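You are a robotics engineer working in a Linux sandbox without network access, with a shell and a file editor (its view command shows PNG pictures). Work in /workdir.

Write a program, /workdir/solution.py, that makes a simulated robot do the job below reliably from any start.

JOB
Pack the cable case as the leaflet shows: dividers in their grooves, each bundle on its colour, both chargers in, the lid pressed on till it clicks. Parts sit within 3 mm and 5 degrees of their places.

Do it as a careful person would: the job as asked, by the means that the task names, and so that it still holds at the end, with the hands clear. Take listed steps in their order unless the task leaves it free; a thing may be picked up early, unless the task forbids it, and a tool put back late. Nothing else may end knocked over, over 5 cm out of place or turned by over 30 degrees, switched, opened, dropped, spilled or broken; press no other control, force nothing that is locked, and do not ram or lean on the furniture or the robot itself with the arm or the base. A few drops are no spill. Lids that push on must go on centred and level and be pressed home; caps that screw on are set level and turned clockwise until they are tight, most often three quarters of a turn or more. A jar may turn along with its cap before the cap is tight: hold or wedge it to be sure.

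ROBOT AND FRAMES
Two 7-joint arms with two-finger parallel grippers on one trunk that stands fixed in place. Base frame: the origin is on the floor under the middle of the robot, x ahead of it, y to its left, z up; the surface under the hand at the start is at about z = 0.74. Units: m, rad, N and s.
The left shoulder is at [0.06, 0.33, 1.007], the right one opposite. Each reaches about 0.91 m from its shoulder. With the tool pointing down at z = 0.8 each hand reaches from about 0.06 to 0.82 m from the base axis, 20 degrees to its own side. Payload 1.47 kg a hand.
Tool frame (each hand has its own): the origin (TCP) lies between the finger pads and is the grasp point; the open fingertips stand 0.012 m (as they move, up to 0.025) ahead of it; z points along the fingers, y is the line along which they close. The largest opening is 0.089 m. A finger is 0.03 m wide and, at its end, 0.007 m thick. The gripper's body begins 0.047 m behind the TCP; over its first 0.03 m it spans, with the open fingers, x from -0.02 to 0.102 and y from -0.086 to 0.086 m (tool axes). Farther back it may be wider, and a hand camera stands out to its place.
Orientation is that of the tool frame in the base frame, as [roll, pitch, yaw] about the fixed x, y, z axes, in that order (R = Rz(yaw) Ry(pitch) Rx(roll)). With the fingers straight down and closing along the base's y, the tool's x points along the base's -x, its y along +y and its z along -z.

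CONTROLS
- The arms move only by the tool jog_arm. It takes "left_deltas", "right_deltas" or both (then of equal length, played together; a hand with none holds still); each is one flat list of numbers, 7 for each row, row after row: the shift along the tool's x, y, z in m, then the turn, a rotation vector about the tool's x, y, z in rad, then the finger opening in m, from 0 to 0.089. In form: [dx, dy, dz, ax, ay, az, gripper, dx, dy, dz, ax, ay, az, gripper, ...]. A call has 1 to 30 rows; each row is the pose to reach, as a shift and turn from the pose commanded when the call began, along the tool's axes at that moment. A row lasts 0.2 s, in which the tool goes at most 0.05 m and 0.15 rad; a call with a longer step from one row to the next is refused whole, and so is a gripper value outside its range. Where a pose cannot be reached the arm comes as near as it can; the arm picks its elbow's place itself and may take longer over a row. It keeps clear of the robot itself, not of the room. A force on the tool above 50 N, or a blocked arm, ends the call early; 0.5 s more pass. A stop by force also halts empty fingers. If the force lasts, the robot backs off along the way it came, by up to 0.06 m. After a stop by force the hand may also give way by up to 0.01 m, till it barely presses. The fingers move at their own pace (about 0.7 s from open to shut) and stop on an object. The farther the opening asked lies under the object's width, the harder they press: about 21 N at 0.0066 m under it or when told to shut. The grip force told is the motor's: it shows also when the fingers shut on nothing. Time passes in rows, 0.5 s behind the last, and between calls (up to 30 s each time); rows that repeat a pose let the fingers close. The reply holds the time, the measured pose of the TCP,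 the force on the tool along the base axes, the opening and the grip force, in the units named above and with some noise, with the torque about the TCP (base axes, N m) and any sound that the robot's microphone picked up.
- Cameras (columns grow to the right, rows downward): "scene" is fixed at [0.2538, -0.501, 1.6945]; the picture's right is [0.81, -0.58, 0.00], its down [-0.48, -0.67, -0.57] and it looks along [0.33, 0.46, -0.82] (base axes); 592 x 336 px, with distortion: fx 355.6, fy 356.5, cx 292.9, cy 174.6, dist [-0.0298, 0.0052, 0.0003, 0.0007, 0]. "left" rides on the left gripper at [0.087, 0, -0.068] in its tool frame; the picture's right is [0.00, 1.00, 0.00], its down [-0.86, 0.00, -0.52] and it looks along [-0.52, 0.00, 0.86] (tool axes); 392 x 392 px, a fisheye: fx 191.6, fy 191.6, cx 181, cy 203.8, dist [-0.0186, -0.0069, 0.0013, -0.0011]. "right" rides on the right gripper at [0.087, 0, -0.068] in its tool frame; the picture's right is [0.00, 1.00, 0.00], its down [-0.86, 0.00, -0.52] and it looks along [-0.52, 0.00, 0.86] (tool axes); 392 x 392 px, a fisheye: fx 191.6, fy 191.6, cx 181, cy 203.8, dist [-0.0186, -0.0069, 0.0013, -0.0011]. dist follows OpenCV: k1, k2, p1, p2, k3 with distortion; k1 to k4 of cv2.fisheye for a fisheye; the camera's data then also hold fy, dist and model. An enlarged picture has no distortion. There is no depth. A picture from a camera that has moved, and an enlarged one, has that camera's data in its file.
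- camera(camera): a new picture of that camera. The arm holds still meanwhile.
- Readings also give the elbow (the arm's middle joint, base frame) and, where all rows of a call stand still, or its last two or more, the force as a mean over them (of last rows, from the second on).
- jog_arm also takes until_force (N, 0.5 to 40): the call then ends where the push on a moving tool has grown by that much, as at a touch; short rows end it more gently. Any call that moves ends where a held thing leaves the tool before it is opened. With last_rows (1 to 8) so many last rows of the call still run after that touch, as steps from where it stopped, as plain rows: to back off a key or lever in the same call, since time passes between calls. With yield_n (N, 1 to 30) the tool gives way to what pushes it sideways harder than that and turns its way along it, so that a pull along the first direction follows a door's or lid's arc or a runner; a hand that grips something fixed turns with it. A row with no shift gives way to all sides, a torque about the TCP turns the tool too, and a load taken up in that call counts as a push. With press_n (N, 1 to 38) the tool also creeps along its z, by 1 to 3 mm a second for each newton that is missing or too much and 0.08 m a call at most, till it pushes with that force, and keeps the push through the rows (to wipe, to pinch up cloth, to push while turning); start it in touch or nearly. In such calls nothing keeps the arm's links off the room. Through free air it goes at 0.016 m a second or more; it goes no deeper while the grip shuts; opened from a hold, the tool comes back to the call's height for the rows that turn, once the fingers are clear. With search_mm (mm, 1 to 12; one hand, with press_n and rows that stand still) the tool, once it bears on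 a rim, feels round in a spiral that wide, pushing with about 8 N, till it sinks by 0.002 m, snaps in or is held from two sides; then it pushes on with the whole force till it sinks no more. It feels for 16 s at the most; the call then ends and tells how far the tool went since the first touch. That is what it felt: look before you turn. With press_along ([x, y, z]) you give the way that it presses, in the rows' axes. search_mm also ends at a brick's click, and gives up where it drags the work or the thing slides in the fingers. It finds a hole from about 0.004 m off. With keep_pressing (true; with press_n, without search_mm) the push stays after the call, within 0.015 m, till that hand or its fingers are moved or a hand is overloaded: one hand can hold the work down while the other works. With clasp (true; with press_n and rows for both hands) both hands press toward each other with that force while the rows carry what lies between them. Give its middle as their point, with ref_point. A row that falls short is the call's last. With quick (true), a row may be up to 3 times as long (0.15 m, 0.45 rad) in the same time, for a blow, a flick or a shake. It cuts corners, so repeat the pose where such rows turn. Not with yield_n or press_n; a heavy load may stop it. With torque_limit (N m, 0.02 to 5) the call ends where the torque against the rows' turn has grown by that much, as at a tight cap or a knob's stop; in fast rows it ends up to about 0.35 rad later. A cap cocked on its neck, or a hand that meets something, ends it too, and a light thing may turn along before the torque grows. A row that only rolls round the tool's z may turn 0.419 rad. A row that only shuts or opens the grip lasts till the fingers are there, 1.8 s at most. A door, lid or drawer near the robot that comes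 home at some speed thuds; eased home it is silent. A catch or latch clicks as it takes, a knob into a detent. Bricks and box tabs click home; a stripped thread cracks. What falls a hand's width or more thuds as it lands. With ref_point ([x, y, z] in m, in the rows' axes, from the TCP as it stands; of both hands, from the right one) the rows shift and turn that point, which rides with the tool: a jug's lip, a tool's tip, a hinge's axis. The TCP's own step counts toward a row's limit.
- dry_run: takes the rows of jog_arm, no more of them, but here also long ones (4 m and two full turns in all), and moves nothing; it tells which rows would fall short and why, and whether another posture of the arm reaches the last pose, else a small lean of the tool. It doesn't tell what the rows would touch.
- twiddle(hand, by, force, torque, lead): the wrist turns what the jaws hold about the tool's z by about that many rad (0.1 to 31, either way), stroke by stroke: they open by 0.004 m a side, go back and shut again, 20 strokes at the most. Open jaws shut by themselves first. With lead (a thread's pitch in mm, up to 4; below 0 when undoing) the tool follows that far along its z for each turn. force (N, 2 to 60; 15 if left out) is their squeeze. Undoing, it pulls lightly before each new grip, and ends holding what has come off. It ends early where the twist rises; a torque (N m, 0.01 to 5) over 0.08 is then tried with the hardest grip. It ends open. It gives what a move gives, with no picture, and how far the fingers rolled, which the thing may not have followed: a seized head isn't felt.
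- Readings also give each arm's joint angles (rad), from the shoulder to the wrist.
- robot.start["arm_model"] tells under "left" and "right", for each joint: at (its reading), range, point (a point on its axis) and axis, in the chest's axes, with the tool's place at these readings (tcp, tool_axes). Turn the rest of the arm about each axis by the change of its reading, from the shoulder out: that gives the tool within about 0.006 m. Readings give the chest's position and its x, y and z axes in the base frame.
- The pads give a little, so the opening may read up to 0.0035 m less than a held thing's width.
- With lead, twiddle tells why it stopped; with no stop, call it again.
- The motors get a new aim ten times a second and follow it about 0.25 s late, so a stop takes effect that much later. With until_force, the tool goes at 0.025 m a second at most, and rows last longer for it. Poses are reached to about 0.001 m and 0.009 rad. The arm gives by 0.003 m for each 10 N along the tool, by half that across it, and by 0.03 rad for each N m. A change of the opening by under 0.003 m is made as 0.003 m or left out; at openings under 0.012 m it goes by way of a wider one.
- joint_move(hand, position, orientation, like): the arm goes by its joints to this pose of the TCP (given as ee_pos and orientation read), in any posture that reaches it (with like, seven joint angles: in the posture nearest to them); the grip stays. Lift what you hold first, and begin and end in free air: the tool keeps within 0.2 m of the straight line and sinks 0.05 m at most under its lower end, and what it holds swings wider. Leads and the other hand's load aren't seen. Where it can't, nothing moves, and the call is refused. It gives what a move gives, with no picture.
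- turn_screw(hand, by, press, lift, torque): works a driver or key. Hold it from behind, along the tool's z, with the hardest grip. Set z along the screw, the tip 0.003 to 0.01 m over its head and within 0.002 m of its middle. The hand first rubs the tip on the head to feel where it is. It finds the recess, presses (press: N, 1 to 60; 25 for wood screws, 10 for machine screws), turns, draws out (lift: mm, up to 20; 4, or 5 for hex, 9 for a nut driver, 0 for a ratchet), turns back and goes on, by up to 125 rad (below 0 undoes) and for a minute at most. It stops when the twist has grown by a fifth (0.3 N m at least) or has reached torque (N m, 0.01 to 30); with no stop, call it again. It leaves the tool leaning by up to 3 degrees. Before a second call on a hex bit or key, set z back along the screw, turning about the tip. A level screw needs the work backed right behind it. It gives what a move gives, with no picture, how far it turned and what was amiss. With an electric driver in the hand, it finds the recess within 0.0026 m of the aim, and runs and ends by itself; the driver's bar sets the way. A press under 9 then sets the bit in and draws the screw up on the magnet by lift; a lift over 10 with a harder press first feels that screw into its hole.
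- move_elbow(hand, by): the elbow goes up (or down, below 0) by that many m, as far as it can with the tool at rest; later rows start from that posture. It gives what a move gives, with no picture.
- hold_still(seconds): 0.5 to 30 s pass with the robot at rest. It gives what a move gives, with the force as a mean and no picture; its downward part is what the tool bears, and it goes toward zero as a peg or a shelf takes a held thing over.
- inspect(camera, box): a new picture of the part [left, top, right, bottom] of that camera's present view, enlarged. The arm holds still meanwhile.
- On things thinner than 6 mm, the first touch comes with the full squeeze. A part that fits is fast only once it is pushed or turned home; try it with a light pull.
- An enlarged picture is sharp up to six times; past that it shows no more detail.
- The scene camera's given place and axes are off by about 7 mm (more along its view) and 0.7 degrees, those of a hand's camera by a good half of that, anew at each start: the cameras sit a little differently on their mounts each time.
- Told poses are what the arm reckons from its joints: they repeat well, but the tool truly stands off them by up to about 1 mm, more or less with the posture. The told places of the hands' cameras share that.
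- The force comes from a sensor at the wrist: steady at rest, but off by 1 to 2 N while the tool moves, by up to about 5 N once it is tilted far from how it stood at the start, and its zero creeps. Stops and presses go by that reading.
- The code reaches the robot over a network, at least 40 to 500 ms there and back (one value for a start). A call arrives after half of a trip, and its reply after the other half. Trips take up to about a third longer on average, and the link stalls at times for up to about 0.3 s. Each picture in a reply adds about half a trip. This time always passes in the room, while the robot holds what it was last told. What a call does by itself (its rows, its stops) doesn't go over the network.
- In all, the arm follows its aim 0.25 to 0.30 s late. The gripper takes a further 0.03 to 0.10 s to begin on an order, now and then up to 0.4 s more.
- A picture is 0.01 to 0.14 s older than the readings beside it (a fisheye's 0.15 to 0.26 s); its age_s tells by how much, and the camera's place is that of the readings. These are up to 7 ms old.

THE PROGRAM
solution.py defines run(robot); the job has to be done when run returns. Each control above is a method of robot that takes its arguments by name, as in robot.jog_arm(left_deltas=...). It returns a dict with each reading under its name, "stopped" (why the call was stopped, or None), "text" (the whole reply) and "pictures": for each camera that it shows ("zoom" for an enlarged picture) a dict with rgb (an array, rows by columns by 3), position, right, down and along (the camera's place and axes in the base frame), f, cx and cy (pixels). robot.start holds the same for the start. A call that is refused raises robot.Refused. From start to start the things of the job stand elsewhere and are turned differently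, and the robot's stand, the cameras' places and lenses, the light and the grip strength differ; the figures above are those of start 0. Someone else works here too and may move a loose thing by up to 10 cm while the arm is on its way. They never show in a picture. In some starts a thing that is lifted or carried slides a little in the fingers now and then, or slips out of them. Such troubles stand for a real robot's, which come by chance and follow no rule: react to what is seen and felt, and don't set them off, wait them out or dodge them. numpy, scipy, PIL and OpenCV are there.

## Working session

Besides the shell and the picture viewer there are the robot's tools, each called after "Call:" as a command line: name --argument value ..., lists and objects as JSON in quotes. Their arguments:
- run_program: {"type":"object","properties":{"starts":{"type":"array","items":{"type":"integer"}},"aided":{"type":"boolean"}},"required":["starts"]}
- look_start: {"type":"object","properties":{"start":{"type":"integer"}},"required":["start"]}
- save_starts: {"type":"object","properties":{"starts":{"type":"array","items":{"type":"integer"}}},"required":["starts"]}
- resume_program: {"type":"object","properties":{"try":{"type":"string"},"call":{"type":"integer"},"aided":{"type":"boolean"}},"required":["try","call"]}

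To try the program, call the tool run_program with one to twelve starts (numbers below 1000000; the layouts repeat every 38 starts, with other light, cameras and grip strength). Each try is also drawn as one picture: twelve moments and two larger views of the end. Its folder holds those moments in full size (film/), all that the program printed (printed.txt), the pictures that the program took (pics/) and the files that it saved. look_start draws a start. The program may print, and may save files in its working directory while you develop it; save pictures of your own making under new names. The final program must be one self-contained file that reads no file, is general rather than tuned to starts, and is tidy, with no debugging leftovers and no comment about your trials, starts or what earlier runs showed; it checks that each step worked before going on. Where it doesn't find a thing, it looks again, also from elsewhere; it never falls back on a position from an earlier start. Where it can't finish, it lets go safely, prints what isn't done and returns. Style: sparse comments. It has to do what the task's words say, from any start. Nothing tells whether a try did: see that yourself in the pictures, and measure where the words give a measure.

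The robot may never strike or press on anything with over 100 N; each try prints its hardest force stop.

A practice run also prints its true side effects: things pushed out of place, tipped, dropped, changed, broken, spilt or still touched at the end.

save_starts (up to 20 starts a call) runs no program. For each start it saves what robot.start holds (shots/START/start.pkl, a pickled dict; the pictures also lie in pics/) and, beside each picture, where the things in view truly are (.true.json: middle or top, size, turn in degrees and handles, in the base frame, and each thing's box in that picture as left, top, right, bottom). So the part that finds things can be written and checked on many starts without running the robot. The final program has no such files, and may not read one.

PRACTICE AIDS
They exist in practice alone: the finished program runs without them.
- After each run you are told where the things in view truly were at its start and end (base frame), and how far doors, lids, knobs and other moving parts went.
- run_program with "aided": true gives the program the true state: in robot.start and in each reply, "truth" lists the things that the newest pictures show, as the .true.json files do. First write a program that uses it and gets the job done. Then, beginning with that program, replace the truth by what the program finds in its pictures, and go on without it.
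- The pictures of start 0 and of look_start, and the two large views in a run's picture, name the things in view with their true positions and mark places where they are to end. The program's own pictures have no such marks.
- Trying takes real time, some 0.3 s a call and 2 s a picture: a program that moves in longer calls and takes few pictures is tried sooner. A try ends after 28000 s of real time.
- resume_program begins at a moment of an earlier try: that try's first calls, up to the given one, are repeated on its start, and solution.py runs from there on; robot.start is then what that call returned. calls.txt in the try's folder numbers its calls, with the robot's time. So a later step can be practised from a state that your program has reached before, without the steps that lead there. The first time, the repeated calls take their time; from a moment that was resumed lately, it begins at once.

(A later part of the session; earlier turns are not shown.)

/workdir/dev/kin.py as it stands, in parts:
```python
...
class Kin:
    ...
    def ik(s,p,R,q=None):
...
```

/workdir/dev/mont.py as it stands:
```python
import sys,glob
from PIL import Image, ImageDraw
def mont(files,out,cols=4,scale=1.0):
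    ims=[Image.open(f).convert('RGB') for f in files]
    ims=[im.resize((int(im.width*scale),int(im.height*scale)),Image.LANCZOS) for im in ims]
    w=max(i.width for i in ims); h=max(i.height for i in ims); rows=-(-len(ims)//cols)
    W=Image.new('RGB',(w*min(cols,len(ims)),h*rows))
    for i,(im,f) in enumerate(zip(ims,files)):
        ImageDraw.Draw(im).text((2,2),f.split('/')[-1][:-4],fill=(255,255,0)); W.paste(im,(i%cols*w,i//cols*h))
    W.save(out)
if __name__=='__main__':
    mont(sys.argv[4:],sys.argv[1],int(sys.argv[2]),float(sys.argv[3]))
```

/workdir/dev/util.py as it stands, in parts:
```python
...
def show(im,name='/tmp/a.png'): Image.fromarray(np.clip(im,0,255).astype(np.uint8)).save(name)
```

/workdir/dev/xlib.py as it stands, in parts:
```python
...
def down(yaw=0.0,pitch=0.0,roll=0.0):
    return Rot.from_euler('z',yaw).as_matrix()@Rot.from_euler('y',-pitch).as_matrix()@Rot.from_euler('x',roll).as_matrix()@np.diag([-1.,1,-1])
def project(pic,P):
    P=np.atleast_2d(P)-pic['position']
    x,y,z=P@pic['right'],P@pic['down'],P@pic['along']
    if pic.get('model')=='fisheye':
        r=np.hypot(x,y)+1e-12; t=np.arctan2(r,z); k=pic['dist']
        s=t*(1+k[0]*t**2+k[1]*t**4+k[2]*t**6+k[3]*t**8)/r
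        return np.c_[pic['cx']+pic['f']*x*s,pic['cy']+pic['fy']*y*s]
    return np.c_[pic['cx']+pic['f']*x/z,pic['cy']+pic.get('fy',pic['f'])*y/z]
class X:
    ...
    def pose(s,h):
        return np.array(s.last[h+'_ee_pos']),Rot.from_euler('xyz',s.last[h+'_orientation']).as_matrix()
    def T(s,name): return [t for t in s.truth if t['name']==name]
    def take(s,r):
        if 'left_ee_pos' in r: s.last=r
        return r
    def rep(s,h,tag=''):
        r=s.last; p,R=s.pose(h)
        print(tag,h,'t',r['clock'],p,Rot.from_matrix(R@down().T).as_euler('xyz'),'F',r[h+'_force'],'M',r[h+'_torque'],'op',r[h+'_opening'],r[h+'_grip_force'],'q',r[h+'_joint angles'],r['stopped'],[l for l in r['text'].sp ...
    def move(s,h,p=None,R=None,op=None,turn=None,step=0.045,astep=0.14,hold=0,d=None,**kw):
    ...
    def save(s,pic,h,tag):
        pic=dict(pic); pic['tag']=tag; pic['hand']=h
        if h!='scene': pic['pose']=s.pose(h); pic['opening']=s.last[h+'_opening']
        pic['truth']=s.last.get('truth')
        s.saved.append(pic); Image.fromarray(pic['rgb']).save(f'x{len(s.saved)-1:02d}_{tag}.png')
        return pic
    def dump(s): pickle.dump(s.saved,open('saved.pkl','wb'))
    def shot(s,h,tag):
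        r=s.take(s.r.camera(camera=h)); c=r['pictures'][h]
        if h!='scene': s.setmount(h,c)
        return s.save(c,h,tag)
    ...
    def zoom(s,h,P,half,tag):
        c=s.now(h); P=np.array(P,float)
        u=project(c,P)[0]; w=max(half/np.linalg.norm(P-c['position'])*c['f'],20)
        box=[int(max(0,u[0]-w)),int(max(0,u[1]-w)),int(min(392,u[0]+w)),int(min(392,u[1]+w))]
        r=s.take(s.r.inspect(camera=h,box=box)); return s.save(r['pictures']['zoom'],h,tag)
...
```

```bash
cd /workdir/runs/006_start4; cut -c1-330 printed.txt; python3 ../../dev/mont.py /tmp/a.png 3 1.5 x0[0-8]*.png
```

```text
want [ 0.35 -0.42  1.  ] [-0.3009 -0.5996  0.      2.4825  0.      1.2588  2.3404] 3.015891669298003e-06
 right t 6.0 [ 0.35   -0.4202  1.0004] [-0.0004  0.      0.5006] F [-0.1, 0.4, 0.1] M [-0.07, -0.01, 0.0] op 0.0888 0.0 q [-0.321, -0.6, 0.017, 2.484, 0.009, 1.258, 2.33] None []
want [0.7889 0.1303 0.8769] [ 0.3183  0.8451  0.      1.1964 -0.3525  0.7453 -2.3553] 6.815639388399972e-07
 left t 8.1 [0.7889 0.1297 0.8765] [-0.0016 -0.447   0.2496] F [1.0, 0.0, -1.3] M [0.0, 0.04, 0.03] op 0.0888 0.0 q [0.332, 0.848, -0.021, 1.192, -0.326, 0.745, -2.368] None []
want [0.8253 0.1708 1.0123] [ 0.2651  1.0199  0.      0.5113 -0.2301  1.2213 -2.5898] 6.086927549715455e-06
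 left t 11.1 [0.8252 0.171  1.0118] [-0.0056 -0.45    0.2496] F [0.9, 0.0, -0.9] M [0.02, 0.08, 0.02] op 0.0888 0.0 q [0.255, 0.998, 0.03, 0.553, -0.253, 1.201, -2.583] None []
want [0.5032 0.0604 0.9589] [ 0.5465  0.1686  0.      1.8578  0.0001  1.1154 -2.5947] 1.5234546193693287e-06
 left t 14.3 [0.503  0.0602 0.9587] [ 0.0004 -0.004  -0.0016] F [0.2, 0.1, 0.0] M [-0.01, 0.04, 0.0] op 0.0888 0.0 q [0.492, 0.168, 0.059, 1.861, -0.014, 1.112, -2.587] None []
want [0.5294 0.0212 0.9589] [ 0.5819  0.314   0.      1.6613  0.0001  1.1665 -1.3594] 5.008656210935353e-07
 left t 16.8 [0.5299 0.0213 0.959 ] [ 0.0036 -0.003   1.1986] F [-0.1, 0.0, 0.0] M [-0.01, -0.02, -0.01] op 0.0888 0.1 q [0.597, 0.319, -0.017, 1.653, 0.002, 1.173, -1.361] None []
want [0.5342 0.1004 0.9589] [0.4509 0.1955 0.     1.8227 0.0001 1.1236 2.2928] 1.7953242295175474e-06
 left t 21.9 [0.5345 0.101  0.9591] [ 0.0036 -0.004  -1.3016] F [0.0, -0.1, -0.1] M [0.01, 0.0, 0.0] op 0.0888 0.1 q [0.461, 0.192, -0.01, 1.827, 0.002, 1.117, 2.288] None []
want [0.5843 0.0456 0.9589] [0.4971 0.4384 0.     1.4807 0.0001 1.2226 0.1558] 2.7758099393080353e-07
 left t 25.4 [0.5845 0.0455 0.9588] [-0.0006  0.      2.7996] F [-0.3, 0.0, 0.0] M [0.0, -0.04, -0.01] op 0.0888 0.0 q [0.485, 0.44, 0.016, 1.48, -0.007, 1.222, 0.161] None []
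want [0.4652 0.0524 0.8934] [ 0.6688  0.0164  0.      2.3447 -0.5423  0.5524 -1.9394] 6.900858105172094e-08
 left t 28.8 [0.4648 0.0527 0.8934] [-0.0004 -0.402   0.0976] F [0.8, 0.2, -1.1] M [-0.02, 0.04, -0.01] op 0.0888 0.0 q [0.572, 0.014, 0.096, 2.347, -0.548, 0.55, -1.937] None []
want [0.5874 0.0647 0.9092] [ 0.3868  0.8256  0.      0.9792  0.1848  1.6924 -2.665 ] 7.1719999023218395e-06
 left t 31.4 [0.5877 0.0648 0.9093] [-0.0036  0.398   0.0996] F [-1.2, 0.2, 1.2] M [-0.02, -0.23, 0.01] op 0.0888 0.1 q [0.363, 0.82, 0.044, 0.988, 0.159, 1.682, -2.655] None []
want [0.5685 0.0605 0.8661] [ 0.4539  0.5935  0.      1.4842  0.0922  1.2456 -2.7248] 2.053042825663086e-06
 left t 33.0 [0.5687 0.0606 0.866 ] [-0.0006  0.202  -0.0016] F [-0.7, 0.2, 0.8] M [-0.03, -0.12, 0.01] op 0.0888 0.1 q [0.424, 0.595, 0.038, 1.482, 0.072, 1.246, -2.714] None []
want [0.35 0.42 1.  ] [-0.301  -0.6008  0.      2.4834  0.0001  1.2591  2.341 ] 3.1100145571700724e-06
 left t 39.5 [0.3494 0.4203 1.0001] [-0.0016  0.     -0.4996] F [0.3, 0.0, -0.4] M [0.0, 0.04, 0.0] op 0.0888 0.0 q [-0.323, -0.6, 0.017, 2.484, 0.012, 1.26, 2.33] None []
want [0.5011 0.0605 0.9593] [ 0.7247  0.4112  0.      1.5199  0.0001  1.2105 -2.4172] 2.610031242948653e-07
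 right t 45.6 [0.5008 0.0605 0.9591] [-0.0016  0.002   0.0016] F [-0.1, -0.1, -0.4] M [0.01, -0.03, 0.0] op 0.0888 0.2 q [0.661, 0.414, 0.08, 1.518, -0.035, 1.213, -2.396] None []
want [0.5295 0.1011 0.9593] [ 0.7429  0.6074  0.      1.2181  0.      1.3161 -1.199 ] 3.0016460811710523e-06
 right t 48.0 [0.5292 0.1011 0.9589] [-0.0016 -0.002  -1.2006] F [-0.3, -0.1, -0.4] M [0.01, -0.06, 0.0] op 0.0888 0.0 q [0.749, 0.609, -0.007, 1.215, 0.002, 1.319, -1.199] None []
want [0.5328 0.0178 0.9593] [0.6344 0.4036 0.     1.5311 0.0001 1.2069 2.4757] 2.615513415884305e-07
 right t 53.2 [0.5326 0.0173 0.9595] [-0.0006 -0.      1.3016] F [-0.1, 0.0, -0.3] M [-0.01, -0.03, 0.0] op 0.0888 0.0 q [0.651, 0.401, -0.021, 1.534, 0.009, 1.204, 2.468] None []
want [0.5865 0.0743 0.9593] [0.6551 0.7444 0.     0.9937 0.     1.4036 0.3132] 1.0216608283222915e-06
 right t 56.7 [0.5866 0.0745 0.9592] [ 0.0036  0.     -2.8036] F [-0.3, -0.2, -0.3] M [0.02, -0.05, 0.0] op 0.0888 0.1 q [0.642, 0.749, 0.024, 0.988, -0.019, 1.407, 0.325] None []
want [0.4632 0.0687 0.893 ] [ 0.869   0.2692  0.      2.0027 -0.5191  0.7034 -1.8009] 8.492364301609216e-07
 right t 60.1 [0.4627 0.0687 0.8929] [ 0.0006 -0.398  -0.0996] F [0.4, 0.8, -0.1] M [-0.12, 0.04, -0.04] op 0.0888 0.0 q [0.827, 0.271, 0.045, 2.002, -0.532, 0.707, -1.792] None []
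REFUSED it found no way there; nothing moved
want [0.5665 0.0604 0.867 ] [ 0.6149  0.8515  0.      1.053   0.1165  1.4024 -2.556 ] 8.231863986244145e-07
 right t 62.5 [0.5665 0.0608 0.8672] [-0.0036  0.201  -0.0036] F [0.1, -0.2, 0.2] M [0.03, 0.0, -0.01] op 0.0888 0.1 q [0.628, 0.855, -0.021, 1.045, 0.131, 1.408, -2.559] None []
want [ 0.35 -0.42  1.  ] [-0.3009 -0.5996  0.      2.4825  0.      1.2588  2.3404] 3.015891669298003e-06
 right t 70.3 [ 0.3493 -0.4203  0.9997] [0.0016 0.     0.5026] F [0.0, 0.0, -0.3] M [0.01, 0.0, 0.01] op 0.0888 0.1 q [-0.335, -0.6, 0.026, 2.484, 0.017, 1.258, 2.321] None []
```

View /tmp/a.png

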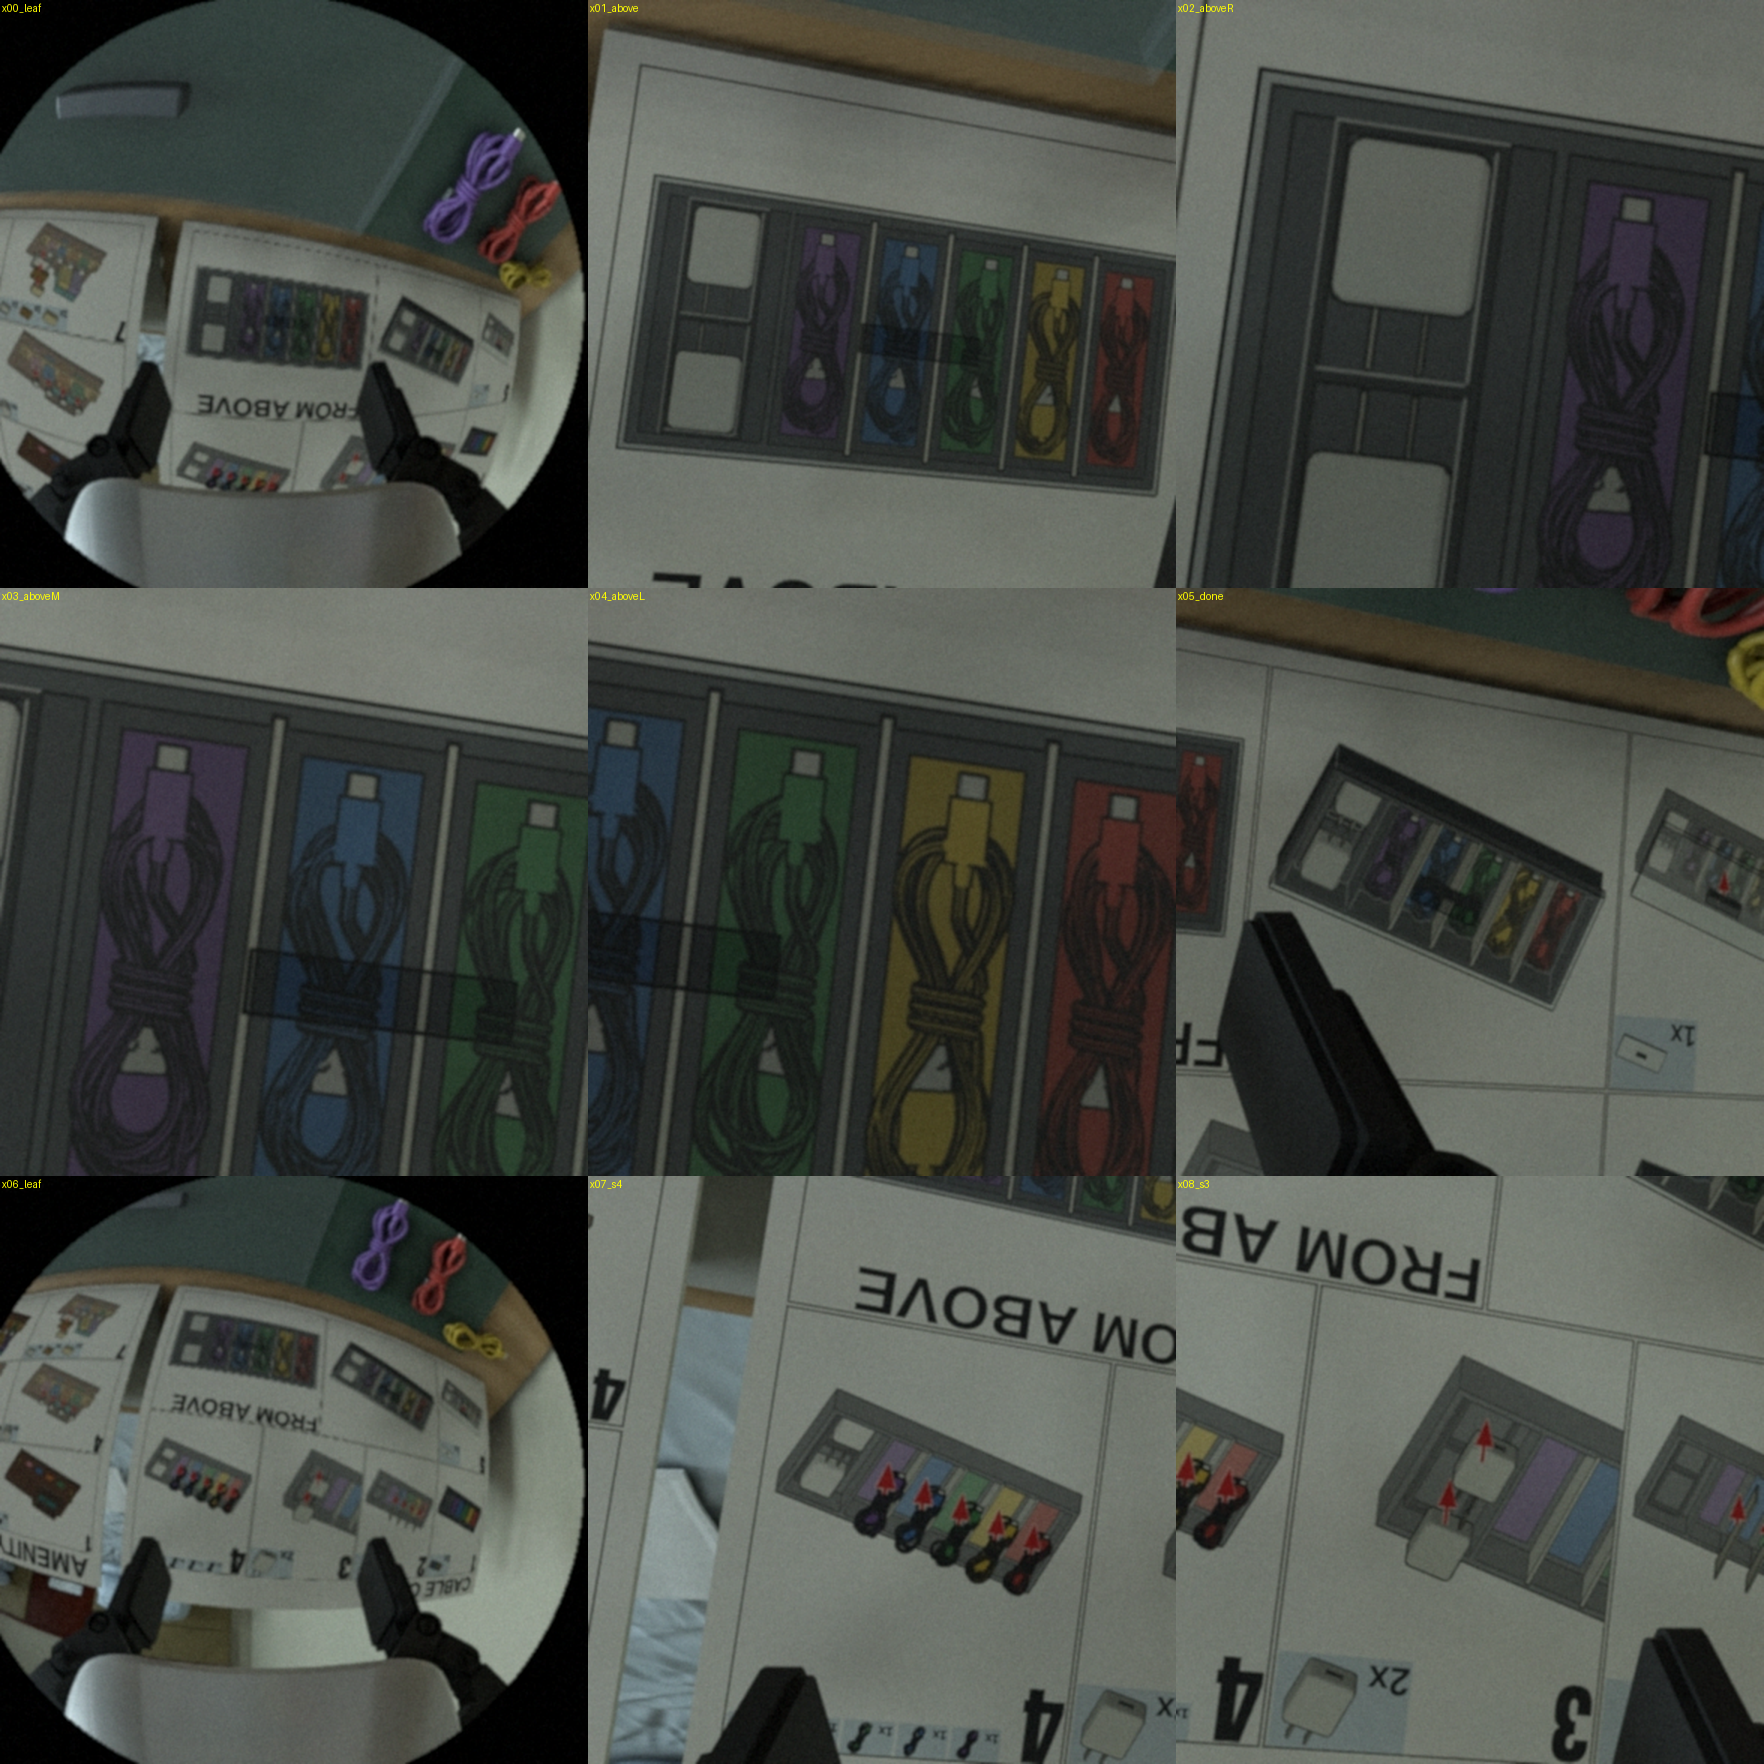

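```bash
cd /workdir/dev; cat > leaf.py <<'E'
from util import *
from scipy.optimize import least_squares
from scipy.ndimage import map_coordinates, gaussian_filter
S=pickle.load(open('../runs/006_start4/saved.pkl','rb'))
p=S[1]
c=(np.array([[654,176],[616,447],[1157,495]])-[588,0])/1.5
# plane in the camera's frame: solve pose + scale from the lid outline corners
def P(par,xy):
    R=Rot.from_rotvec(par[:3]).as_matrix(); return (np.c_[xy,np.zeros(len(xy))]*0.00039)@R.T+par[3:6]
cor=np.array([[-73.5,-158.5],[73.5,-158.5],[73.5,158.5]])
r=least_squares(lambda a:(project(p,P(a,cor))-c).ravel(),[0,-1.05,0,0.86,0.145,0.79]); par=r.x; print(par)
for it in range(6):
    pts=[];meas=[]
    for q in S[1:5]:
        g=gaussian_filter(q['rgb'].mean(2),1.0)
        for a,b in [((-73.5,-155),(-73.5,155)),((73.5,-155),(73.5,155)),((-70,-158.5),(70,-158.5)),((-70,158.5),(70,158.5))]:
            a=np.array(a);b=np.array(b); n=np.array([np.sign(a[0]),0]) if a[0]==b[0] else np.array([0,np.sign(a[1])])
            for t in np.linspace(0,1,40):
                m=a+(b-a)*t; s=np.linspace(-1.2,3,43); uv=project(q,P(par,m+np.outer(s,n)))
                if uv.min()<2 or uv.max()>389: continue
                v=map_coordinates(g,uv.T[::-1],order=1); k=np.argmin(v)
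                pts.append((q,a,b,uv[k]))
    def res(x):
        o=[]
        for q,a,b,uv in pts:
            A,B=project(q,P(x,np.array([a,b]))); d=(B-A)/np.linalg.norm(B-A); o.append(d[0]*(uv-A)[1]-d[1]*(uv-A)[0])
        return np.array(o)
    r=least_squares(res,par,loss='soft_l1',f_scale=0.3); par=r.x; print(par,np.median(np.abs(r.fun)))
k=5.5
X,Y=np.meshgrid(np.arange(-80,80,1/k),np.arange(-165,165,1/k),indexing='ij')
out=np.zeros(X.shape+(3,)); W=np.zeros(X.shape)
for q,w in zip(S[1:5],[0.01,1,1,1]):
    uv=project(q,P(par,np.c_[X.ravel(),Y.ravel()])).astype(np.float32).reshape(X.shape+(2,))
    m=(uv.min(2)>1)&(uv.max(2)<390); im=cv2.remap(q['rgb'],uv[...,0],uv[...,1],cv2.INTER_CUBIC)
    out+=im*m[...,None]*w; W+=m*w
out=np.clip(out/np.maximum(W,1e-6)[...,None]*1.9,0,255).astype(np.uint8); np.save('/tmp/leaf.npy',out)
for y in range(-160,161,10):
    u=int((y+165)*k); cv2.line(out,(u,0),(u,12),(255,0,0)); cv2.putText(out,str(y),(u-10,25),0,0.4,(200,0,0))
for x in range(-70,71,10):
    v=int((x+80)*k); cv2.line(out,(0,v),(12,v),(255,0,0)); cv2.putText(out,str(x),(12,v+4),0,0.4,(200,0,0))
show(out)
E
python3 leaf.py; cd ../runs/006_start4;  python3 ../../dev/mont.py /tmp/b.png 5 0.9 x09*.png x[12]*.png
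```

```text
[ 0.0002 -1.0715  0.0072  0.8418  0.1517  0.8069]
[-0.0184 -1.0704 -0.0036  0.8414  0.1518  0.8069] 0.34926499549990764
[-0.0263 -1.085  -0.006   0.8418  0.1518  0.8064] 0.3859317983374595
[-0.0231 -1.0971 -0.0048  0.8425  0.1517  0.8057] 0.40531403094242346
[-0.0155 -1.1018 -0.0016  0.8434  0.1516  0.8049] 0.3159876012717895
[-0.0075 -1.1075  0.0009  0.8443  0.1515  0.8042] 0.32962527576393796
[-0.0021 -1.1077  0.0031  0.8451  0.1514  0.8035] 0.4034964239291554
```

View /tmp/a.png

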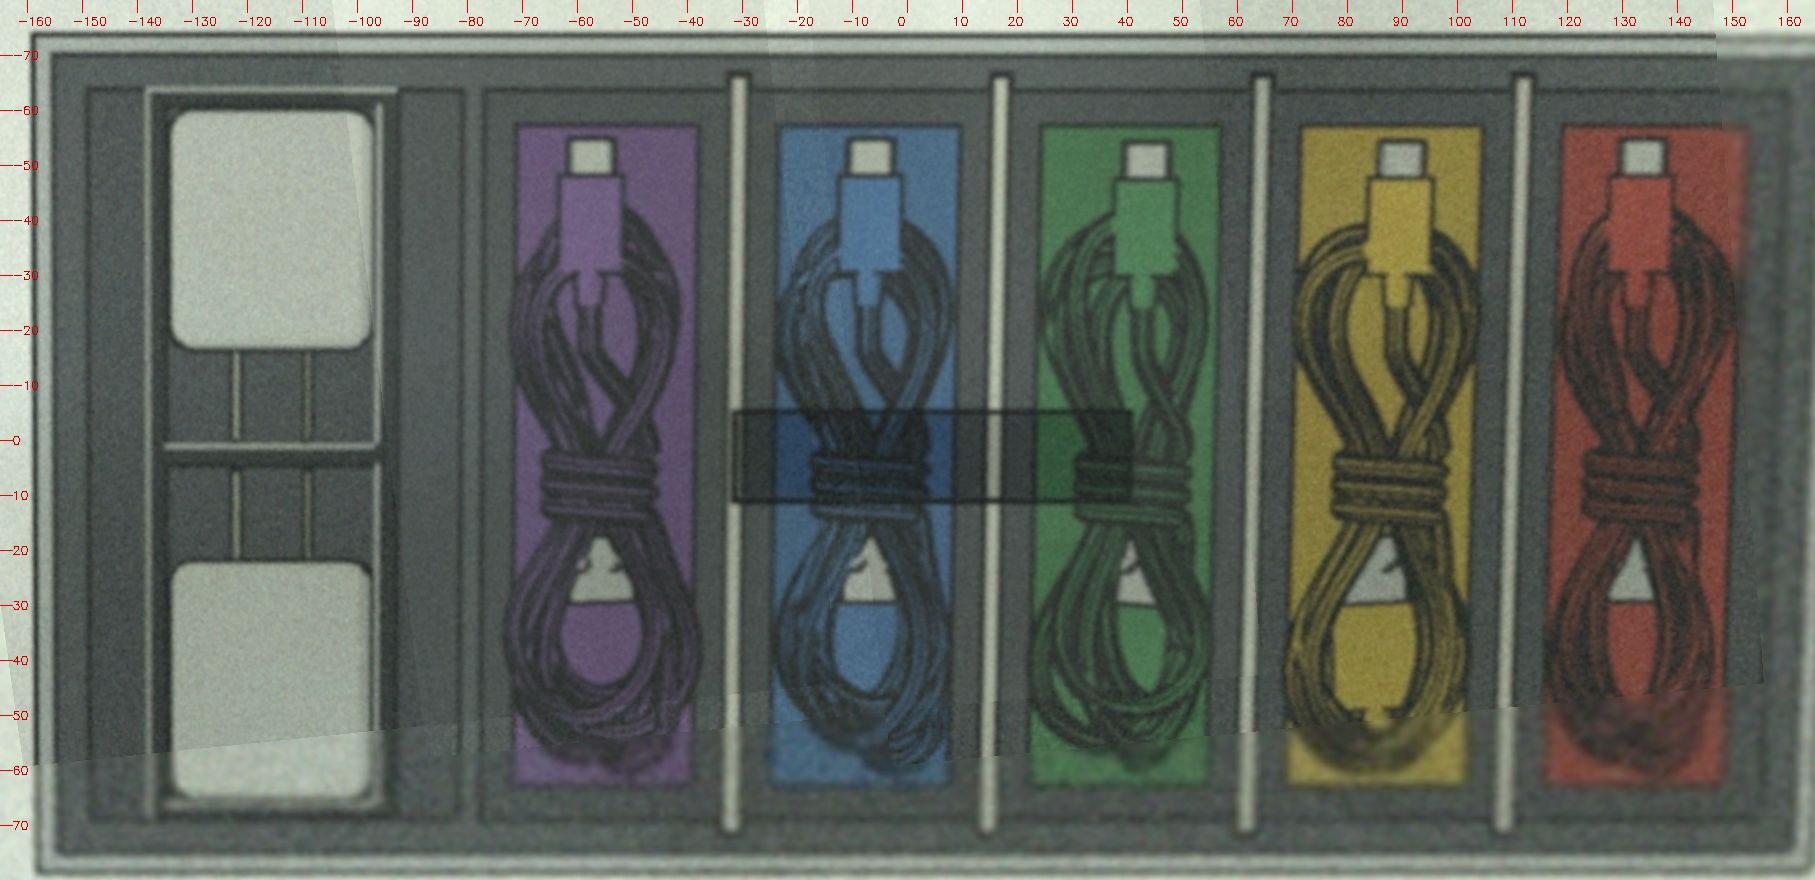

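View /tmp/b.png

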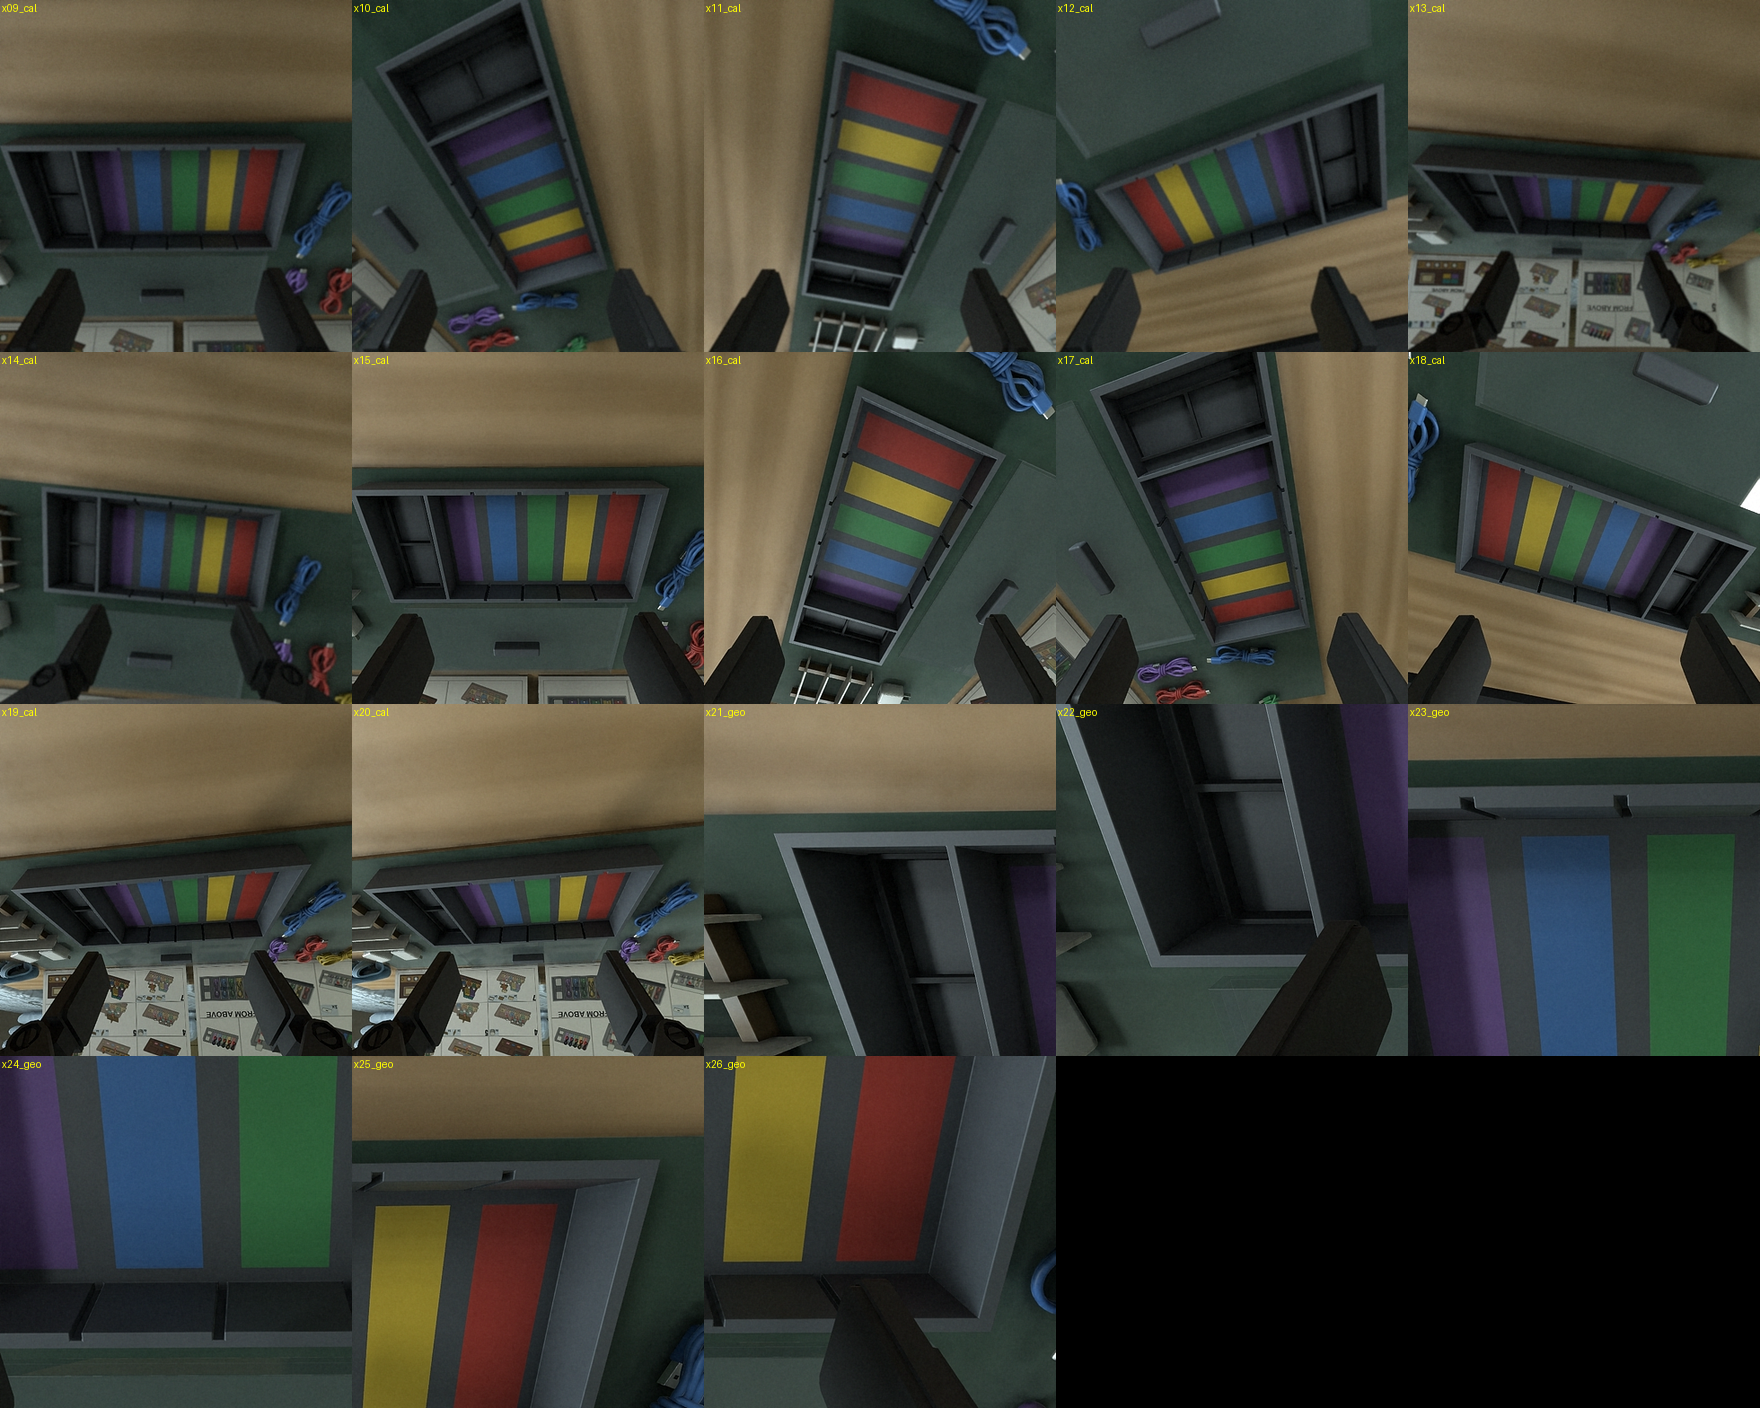

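```bash
cd /workdir/dev; cat > geo.py <<'E'
from util import *
from scipy.optimize import least_squares
from scipy.ndimage import map_coordinates, gaussian_filter, gaussian_filter1d
S=pickle.load(open('../runs/006_start4/saved.pkl','rb'))[9:]
G0=dict(ox=70,oy=155,ix=64,iy=149,w0=-83,w1=-80,top=36,fl=3.2,p0=-58,pitch=46,pw=16,pl=58,px=0,g0=-35,gp=46,gw=2,gd=67)
names=list(G0)
COL=np.array([[.3,-1,.7],[-1,.1,.9],[-.7,1,-.3],[.55,.45,-1],[1,-.5,-.5]])
LUM=np.array([.33,.33,.33])
def segs(g):
    o=[]
    def rect(x0,x1,y0,y1,z,col,s,kind,n=(8,8)):
        c=[(x0,y0),(x1,y0),(x1,y1),(x0,y1)]
        for i in range(4):
            a,b=c[i],c[(i+1)%4]; o.append((np.array([*a,z]),np.array([*b,z]),col*s,kind,n[i%2]))
    for k in range(5):
        y=g['p0']+k*g['pitch']; rect(g['px']-g['pl'],g['px']+g['pl'],y-g['pw'],y+g['pw'],g['fl'],COL[k],1,'patch',(16,6))
    rect(-g['ox'],g['ox'],-g['oy'],g['oy'],g['top'],LUM,1,'out',(16,30))
    rect(-g['ix'],g['ix'],-g['iy'],g['w0'],g['top'],LUM,-1,'in',(16,8))
    rect(-g['ix'],g['ix'],g['w1'],g['iy'],g['top'],LUM,-1,'in',(16,25))
    for k in range(4):
        y=g['g0']+k*g['gp']
        rect(g['ix']-1,g['gd'],y-g['gw'],y+g['gw'],g['top'],LUM,-1,'groove',(1,1)); del o[-1]
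        rect(-g['gd'],-g['ix']+1,y-g['gw'],y+g['gw'],g['top'],LUM,-1,'groove',(1,1)); del o[-3]
    return o
def pts(g):
    X=[];T=[];C=[];K=[]
    for a,b,c,k,n in segs(g):
        t=(np.arange(n)+.5)/n; X.append(a+np.outer(t,b-a)); T.append(np.tile((b-a)/np.linalg.norm(b-a),(n,1))); C.append(np.tile(c,(n,1))); K+=[k]*n
    return np.vstack(X)/1000,np.vstack(T),np.vstack(C),np.array(K)
def cam(p,d):
    A=np.c_[p['right'],p['down'],p['along']]; B=A@Rot.from_rotvec(d[3:]).as_matrix()
    return dict(p,position=p['position']+A@d[:3],right=B[:,0],down=B[:,1],along=B[:,2])
def unpack(x):
    g=dict(zip(names,x[:len(names)])); x=x[len(names):]
    return g,x[:4],{'left':x[4:10],'right':x[10:16]},x[16:].reshape(-1,6)
def world(X,c): return X@Rot.from_euler('z',c[3]).as_matrix().T+c[:3]
x=np.r_[list(G0.values()),0.5445,0.04,0.748,0,np.zeros(12+6*len(S))]
blur=[gaussian_filter(p['rgb'].astype(float),(0.7,0.7,0)) for p in S]
for it,reach in enumerate([5,3,2,1,1,0.7]):
    g,c,m,v=unpack(x); X,T,C,K=pts(g); Xw=world(X,c); Tw=world(T,np.r_[0,0,0,c[3]]); M=[]
    for i,p in enumerate(S):
        q=cam(cam(p,m[p['hand']]),v[i]); uv=project(q,Xw); t=project(q,Xw+Tw*1e-3)-uv; t/=np.linalg.norm(t,axis=1)[:,None]
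        n=np.c_[-t[:,1],t[:,0]]; side=project(q,Xw+np.cross([0,0,1],Tw)*1e-3)-uv; n*=np.sign((n*side).sum(1))[:,None]
        w=max(2.5,reach*1e-3*p['f']/np.linalg.norm(q['position']-c[:3])); s=np.arange(-w-1,w+1.01,0.25)
        prof=0
        for dt in (-1.5,0,1.5):
            U=uv[:,None]+s[None,:,None]*n[:,None]+dt*t[:,None]
            prof=prof+sum(map_coordinates(blur[i][...,ch],[U[...,1],U[...,0]],order=1)*C[:,ch:ch+1] for ch in range(3))/3
        d=gaussian_filter1d(prof,2,axis=1,order=1)*4; k=np.argmax(d[:,2:-2],1)+2; r=np.arange(len(k))
        a,b,e=d[r,k-1],d[r,k],d[r,k+1]; off=s[k]+0.25*np.clip(0.5*(a-e)/(a-2*b+e-1e-9),-1,1)
        ok=(b>2)&(b>a)&(b>e)&(uv.min(1)>w+2)&(uv.max(1)<390-w)
        o=q['position']-c[:3]; H=X+(o-X)*((0.036-X[:,2])/(o[2]-X[:,2]))[:,None]
        ok&=(K!='patch')|((abs(H[:,0])<0.062)&(H[:,1]>-0.078)&(H[:,1]<0.147))
        if it<3: ok&=K!='groove'
        M.append((ok,uv+n*off[:,None],n))
    def res(x):
        g,c,m,v=unpack(x); Xw=world(pts(g)[0],c); o=[]
        for i,p in enumerate(S):
            ok,u,n=M[i]; o.append(((project(cam(cam(p,m[p['hand']]),v[i]),Xw[ok])-u[ok])*n[ok]).sum(1)/0.3)
        pri=np.r_[(v/[3e-4,3e-4,3e-4,7e-4,7e-4,7e-4]).ravel(),(np.array(list(g.values()))-list(G0.values()))/(3 if it else 1)]
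        o=np.concatenate(o); return np.r_[np.sign(o)*np.sqrt(np.log1p(o**2)),pri]
    r=least_squares(res,x,x_scale='jac',max_nfev=12); x=r.x
    g,c,m,v=unpack(x); print(it,{k:round(float(a),2) for k,a in g.items()},c,np.median(abs(r.fun)))
print({h:m[h]*1000 for h in m}); print(v*1000)
pickle.dump((g,c,m,v),open('geo.pkl','wb'))
E
time python3 geo.py
```

```text
0 {'ox': 69.33, 'oy': 153.66, 'ix': 63.54, 'iy': 147.54, 'w0': -82.74, 'w1': -78.98, 'top': 35.14, 'fl': 3.35, 'p0': -57.55, 'pitch': 45.7, 'pw': 15.93, 'pl': 57.66, 'px': 0.14, 'g0': -35.0, 'gp': 46.0, 'gw': 2.0, 'gd': 67.0} [0.5452 0.04   0.7483 0.0023] 0.4051028762074257
1 {'ox': 69.62, 'oy': 154.46, 'ix': 63.77, 'iy': 148.29, 'w0': -83.22, 'w1': -79.17, 'top': 35.33, 'fl': 3.67, 'p0': -57.55, 'pitch': 45.82, 'pw': 15.99, 'pl': 57.82, 'px': 0.05, 'g0': -35.0, 'gp': 46.0, 'gw': 2.0, 'gd': 67.0} [0.5451 0.0398 0.7487 0.0001] 0.34230565829962933
2 {'ox': 69.61, 'oy': 154.43, 'ix': 63.75, 'iy': 148.26, 'w0': -83.24, 'w1': -79.17, 'top': 35.33, 'fl': 3.68, 'p0': -57.56, 'pitch': 45.82, 'pw': 15.99, 'pl': 57.81, 'px': 0.05, 'g0': -35.0, 'gp': 46.0, 'gw': 2.0, 'gd': 67.0} [0.5451 0.0399 0.7487 0.    ] 0.3417300037950858
3 {'ox': 69.61, 'oy': 154.44, 'ix': 63.76, 'iy': 148.26, 'w0': -83.24, 'w1': -79.17, 'top': 35.3, 'fl': 3.69, 'p0': -57.54, 'pitch': 45.81, 'pw': 15.99, 'pl': 57.8, 'px': 0.04, 'g0': -34.96, 'gp': 45.8, 'gw': 1.87, 'gd': 66.72} [0.5452 0.0398 0.7488 0.0005] 0.35312037746874775
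4 {'ox': 69.61, 'oy': 154.44, 'ix': 63.76, 'iy': 148.26, 'w0': -83.24, 'w1': -79.17, 'top': 35.3, 'fl': 3.7, 'p0': -57.54, 'pitch': 45.81, 'pw': 15.99, 'pl': 57.8, 'px': 0.04, 'g0': -34.95, 'gp': 45.79, 'gw': 1.87, 'gd': 66.72} [0.5452 0.0398 0.7487 0.0004] 0.35182519698887765
5 {'ox': 69.61, 'oy': 154.44, 'ix': 63.76, 'iy': 148.26, 'w0': -83.24, 'w1': -79.17, 'top': 35.3, 'fl': 3.7, 'p0': -57.54, 'pitch': 45.81, 'pw': 15.99, 'pl': 57.8, 'px': 0.04, 'g0': -34.95, 'gp': 45.79, 'gw': 1.87, 'gd': 66.72} [0.5452 0.0398 0.7488 0.0004] 0.3521835272225558
{'left': array([ 3.876 , -2.5843, -8.2578, -6.3476,  3.3306,  2.9578]), 'right': array([ 0.9216,  1.2663,  5.1166, -0.7439, -2.8088,  4.602 ])}
[[ 0.0067  0.1868  0.4196 -0.5361 -0.3576 -0.3587]
 [-0.7564  0.0125  0.0646  0.6277 -0.2908 -1.4225]
 [ 0.7118  0.0674 -0.3801 -0.7745  1.276  -0.2554]
 [-0.1798 -0.8167 -0.4517  1.4003  0.7688  1.5602]
 [ 0.262   0.2436  0.5671 -0.5265 -0.0408  0.4177]
 [-0.0458  0.309  -0.2193 -0.1904 -1.3567  0.0586]
 [ 0.0463 -0.1156  0.0589 -0.1569 -0.3026 -1.3584]
 [-0.292  -0.0944 -0.2648 -0.7134  0.0002 -0.7745]
 [ 0.8954  0.3789  0.1587  0.759   0.299   1.1549]
 [ 0.0659  0.715   0.7518 -1.2113  1.3642  0.5431]
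 [ 0.6443  0.0422 -0.4452 -0.2853  0.4475  0.679 ]
 [ 0.4384 -0.0781 -0.5575 -0.8413  0.8358 -1.1166]
 [-0.4574  0.1346  0.1008  0.0082 -0.5923 -0.0052]
 [-0.3228 -0.1471  0.2942  0.2634 -0.4492 -0.2881]
 [-0.1407 -0.1502 -0.2083  0.8715 -0.6038  0.4353]
 [-0.3113 -0.3345  0.0179  0.1308 -0.4503 -0.0443]
 [-0.2793 -0.1413  0.0219  0.8053 -0.2546  0.4633]
 [-0.2943 -0.2147  0.0709  0.3712 -0.2934  0.3113]]
real	0m27.149s
user	0m38.440s
sys	0m0.261s
```

```bash
cd /workdir/dev; cat >> xlib.py <<'E'
class Y(X):
    def __init__(s,robot):
        super().__init__(robot); s.K={h:Kin(robot.start,h) for h in('left','right')}
    def go(s,h,p,R):
        q,e=s.K[h].ik(np.array(p,float),R); q[6]=(q[6]+np.pi)%(2*np.pi)-np.pi
        try:
            s.take(s.r.joint_move(hand=h,position=[float(v) for v in p],orientation=[float(v) for v in Rot.from_matrix(R).as_euler('xyz')],like=[float(v) for v in q]))
        except s.r.Refused as ex: print('REFUSED',ex,p,q,e); return
    def look(s,h,P,dist,R,off=(0,-0.25,1)):
        m,A=s.mount[h]; v=np.array(off,float); v=R@A@v/np.linalg.norm(v)
        s.go(h,np.array(P)-v*dist-R@m,R)
    def grip(s,h,op,n=3): return s.move(h,op=op,hold=n)
    def inhand(s,h,tag,half=0.07,off=(0.02,0,0.02)):
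        p,R=s.pose(h); return s.zoom(h,p+R@np.array(off),half,tag)
E
cat > e3.py <<'E'
def run(robot):
    x=Y(robot); c=np.array([0.5445,0.04,0.748]); h='right'
    x.go('right',[0.45,-0.10,0.90],down(np.pi/2))
    x.look('left',[0.45,-0.10,0.91],0.25,down(-np.pi/2,1.0),(0,0,1)); x.rep('left')
    for op in (0.089,0.04,0.025,0.003):
        x.grip(h,op); x.rep(h); x.zoom('left',[0.45,-0.10,0.91],0.07,'fing')
    x.zoom('left',[0.45,-0.10,0.96],0.15,'body')
    x.go('right',[0.45,-0.10,0.90],down(0.1)); x.grip(h,0.04); x.zoom('left',[0.45,-0.10,0.96],0.15,'body')
    x.go('left',[0.34,0.33,1.0],down(-0.5))
    x.go(h,[0.546,-0.24,0.84],down(np.pi/2)); x.grip(h,0.016); x.rep(h)
    for d in ([2e-4,0,0],[2e-4,0,0],[2e-4,0,0],[-2e-4,0,0],[-2e-4,0,0],[0,5e-4,0],[0,5e-4,0],[0,-5e-4,0],[0,0,0],[0,0,0]):
        x.move(h,d=d); x.rep(h,str(d))
    for i in range(3): x.move(h,[0.546,-0.24,0.83],down(np.pi/2)); x.rep(h,'conv')
    x.inhand(h,'pre',0.1,(0.02,0,0.05))
    x.move(h,[0.546,-0.24,0.79],down(np.pi/2),until_force=4); x.rep(h,'down')
    x.grip(h,0); x.rep(h,'grip'); x.inhand(h,'held')
    x.move(h,d=[0,0,0.07]); x.rep(h,'up'); x.shot(h,'held'); x.inhand(h,'held')
    g=c+[0,0.011,0]
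    x.go(h,g+[0,0,0.11],down()); x.rep(h,'over')
    for i in range(3): x.move(h,g+[0,0,0.080],down()); x.rep(h,'conv')
    x.shot(h,'over'); x.inhand(h,'over'); x.inhand(h,'near',0.025,(0.064,0,0.03)); x.inhand(h,'far',0.03,(-0.064,0,0.03))
    x.move(h,g+[0,0,0.040],down(),until_force=3); x.rep(h,'ins'); x.inhand(h,'ins')
    print(x.last['truth'])
    x.dump()
E
cat xlib.py kin.py e3.py > ../solution.py
```

```text
(no output)
```

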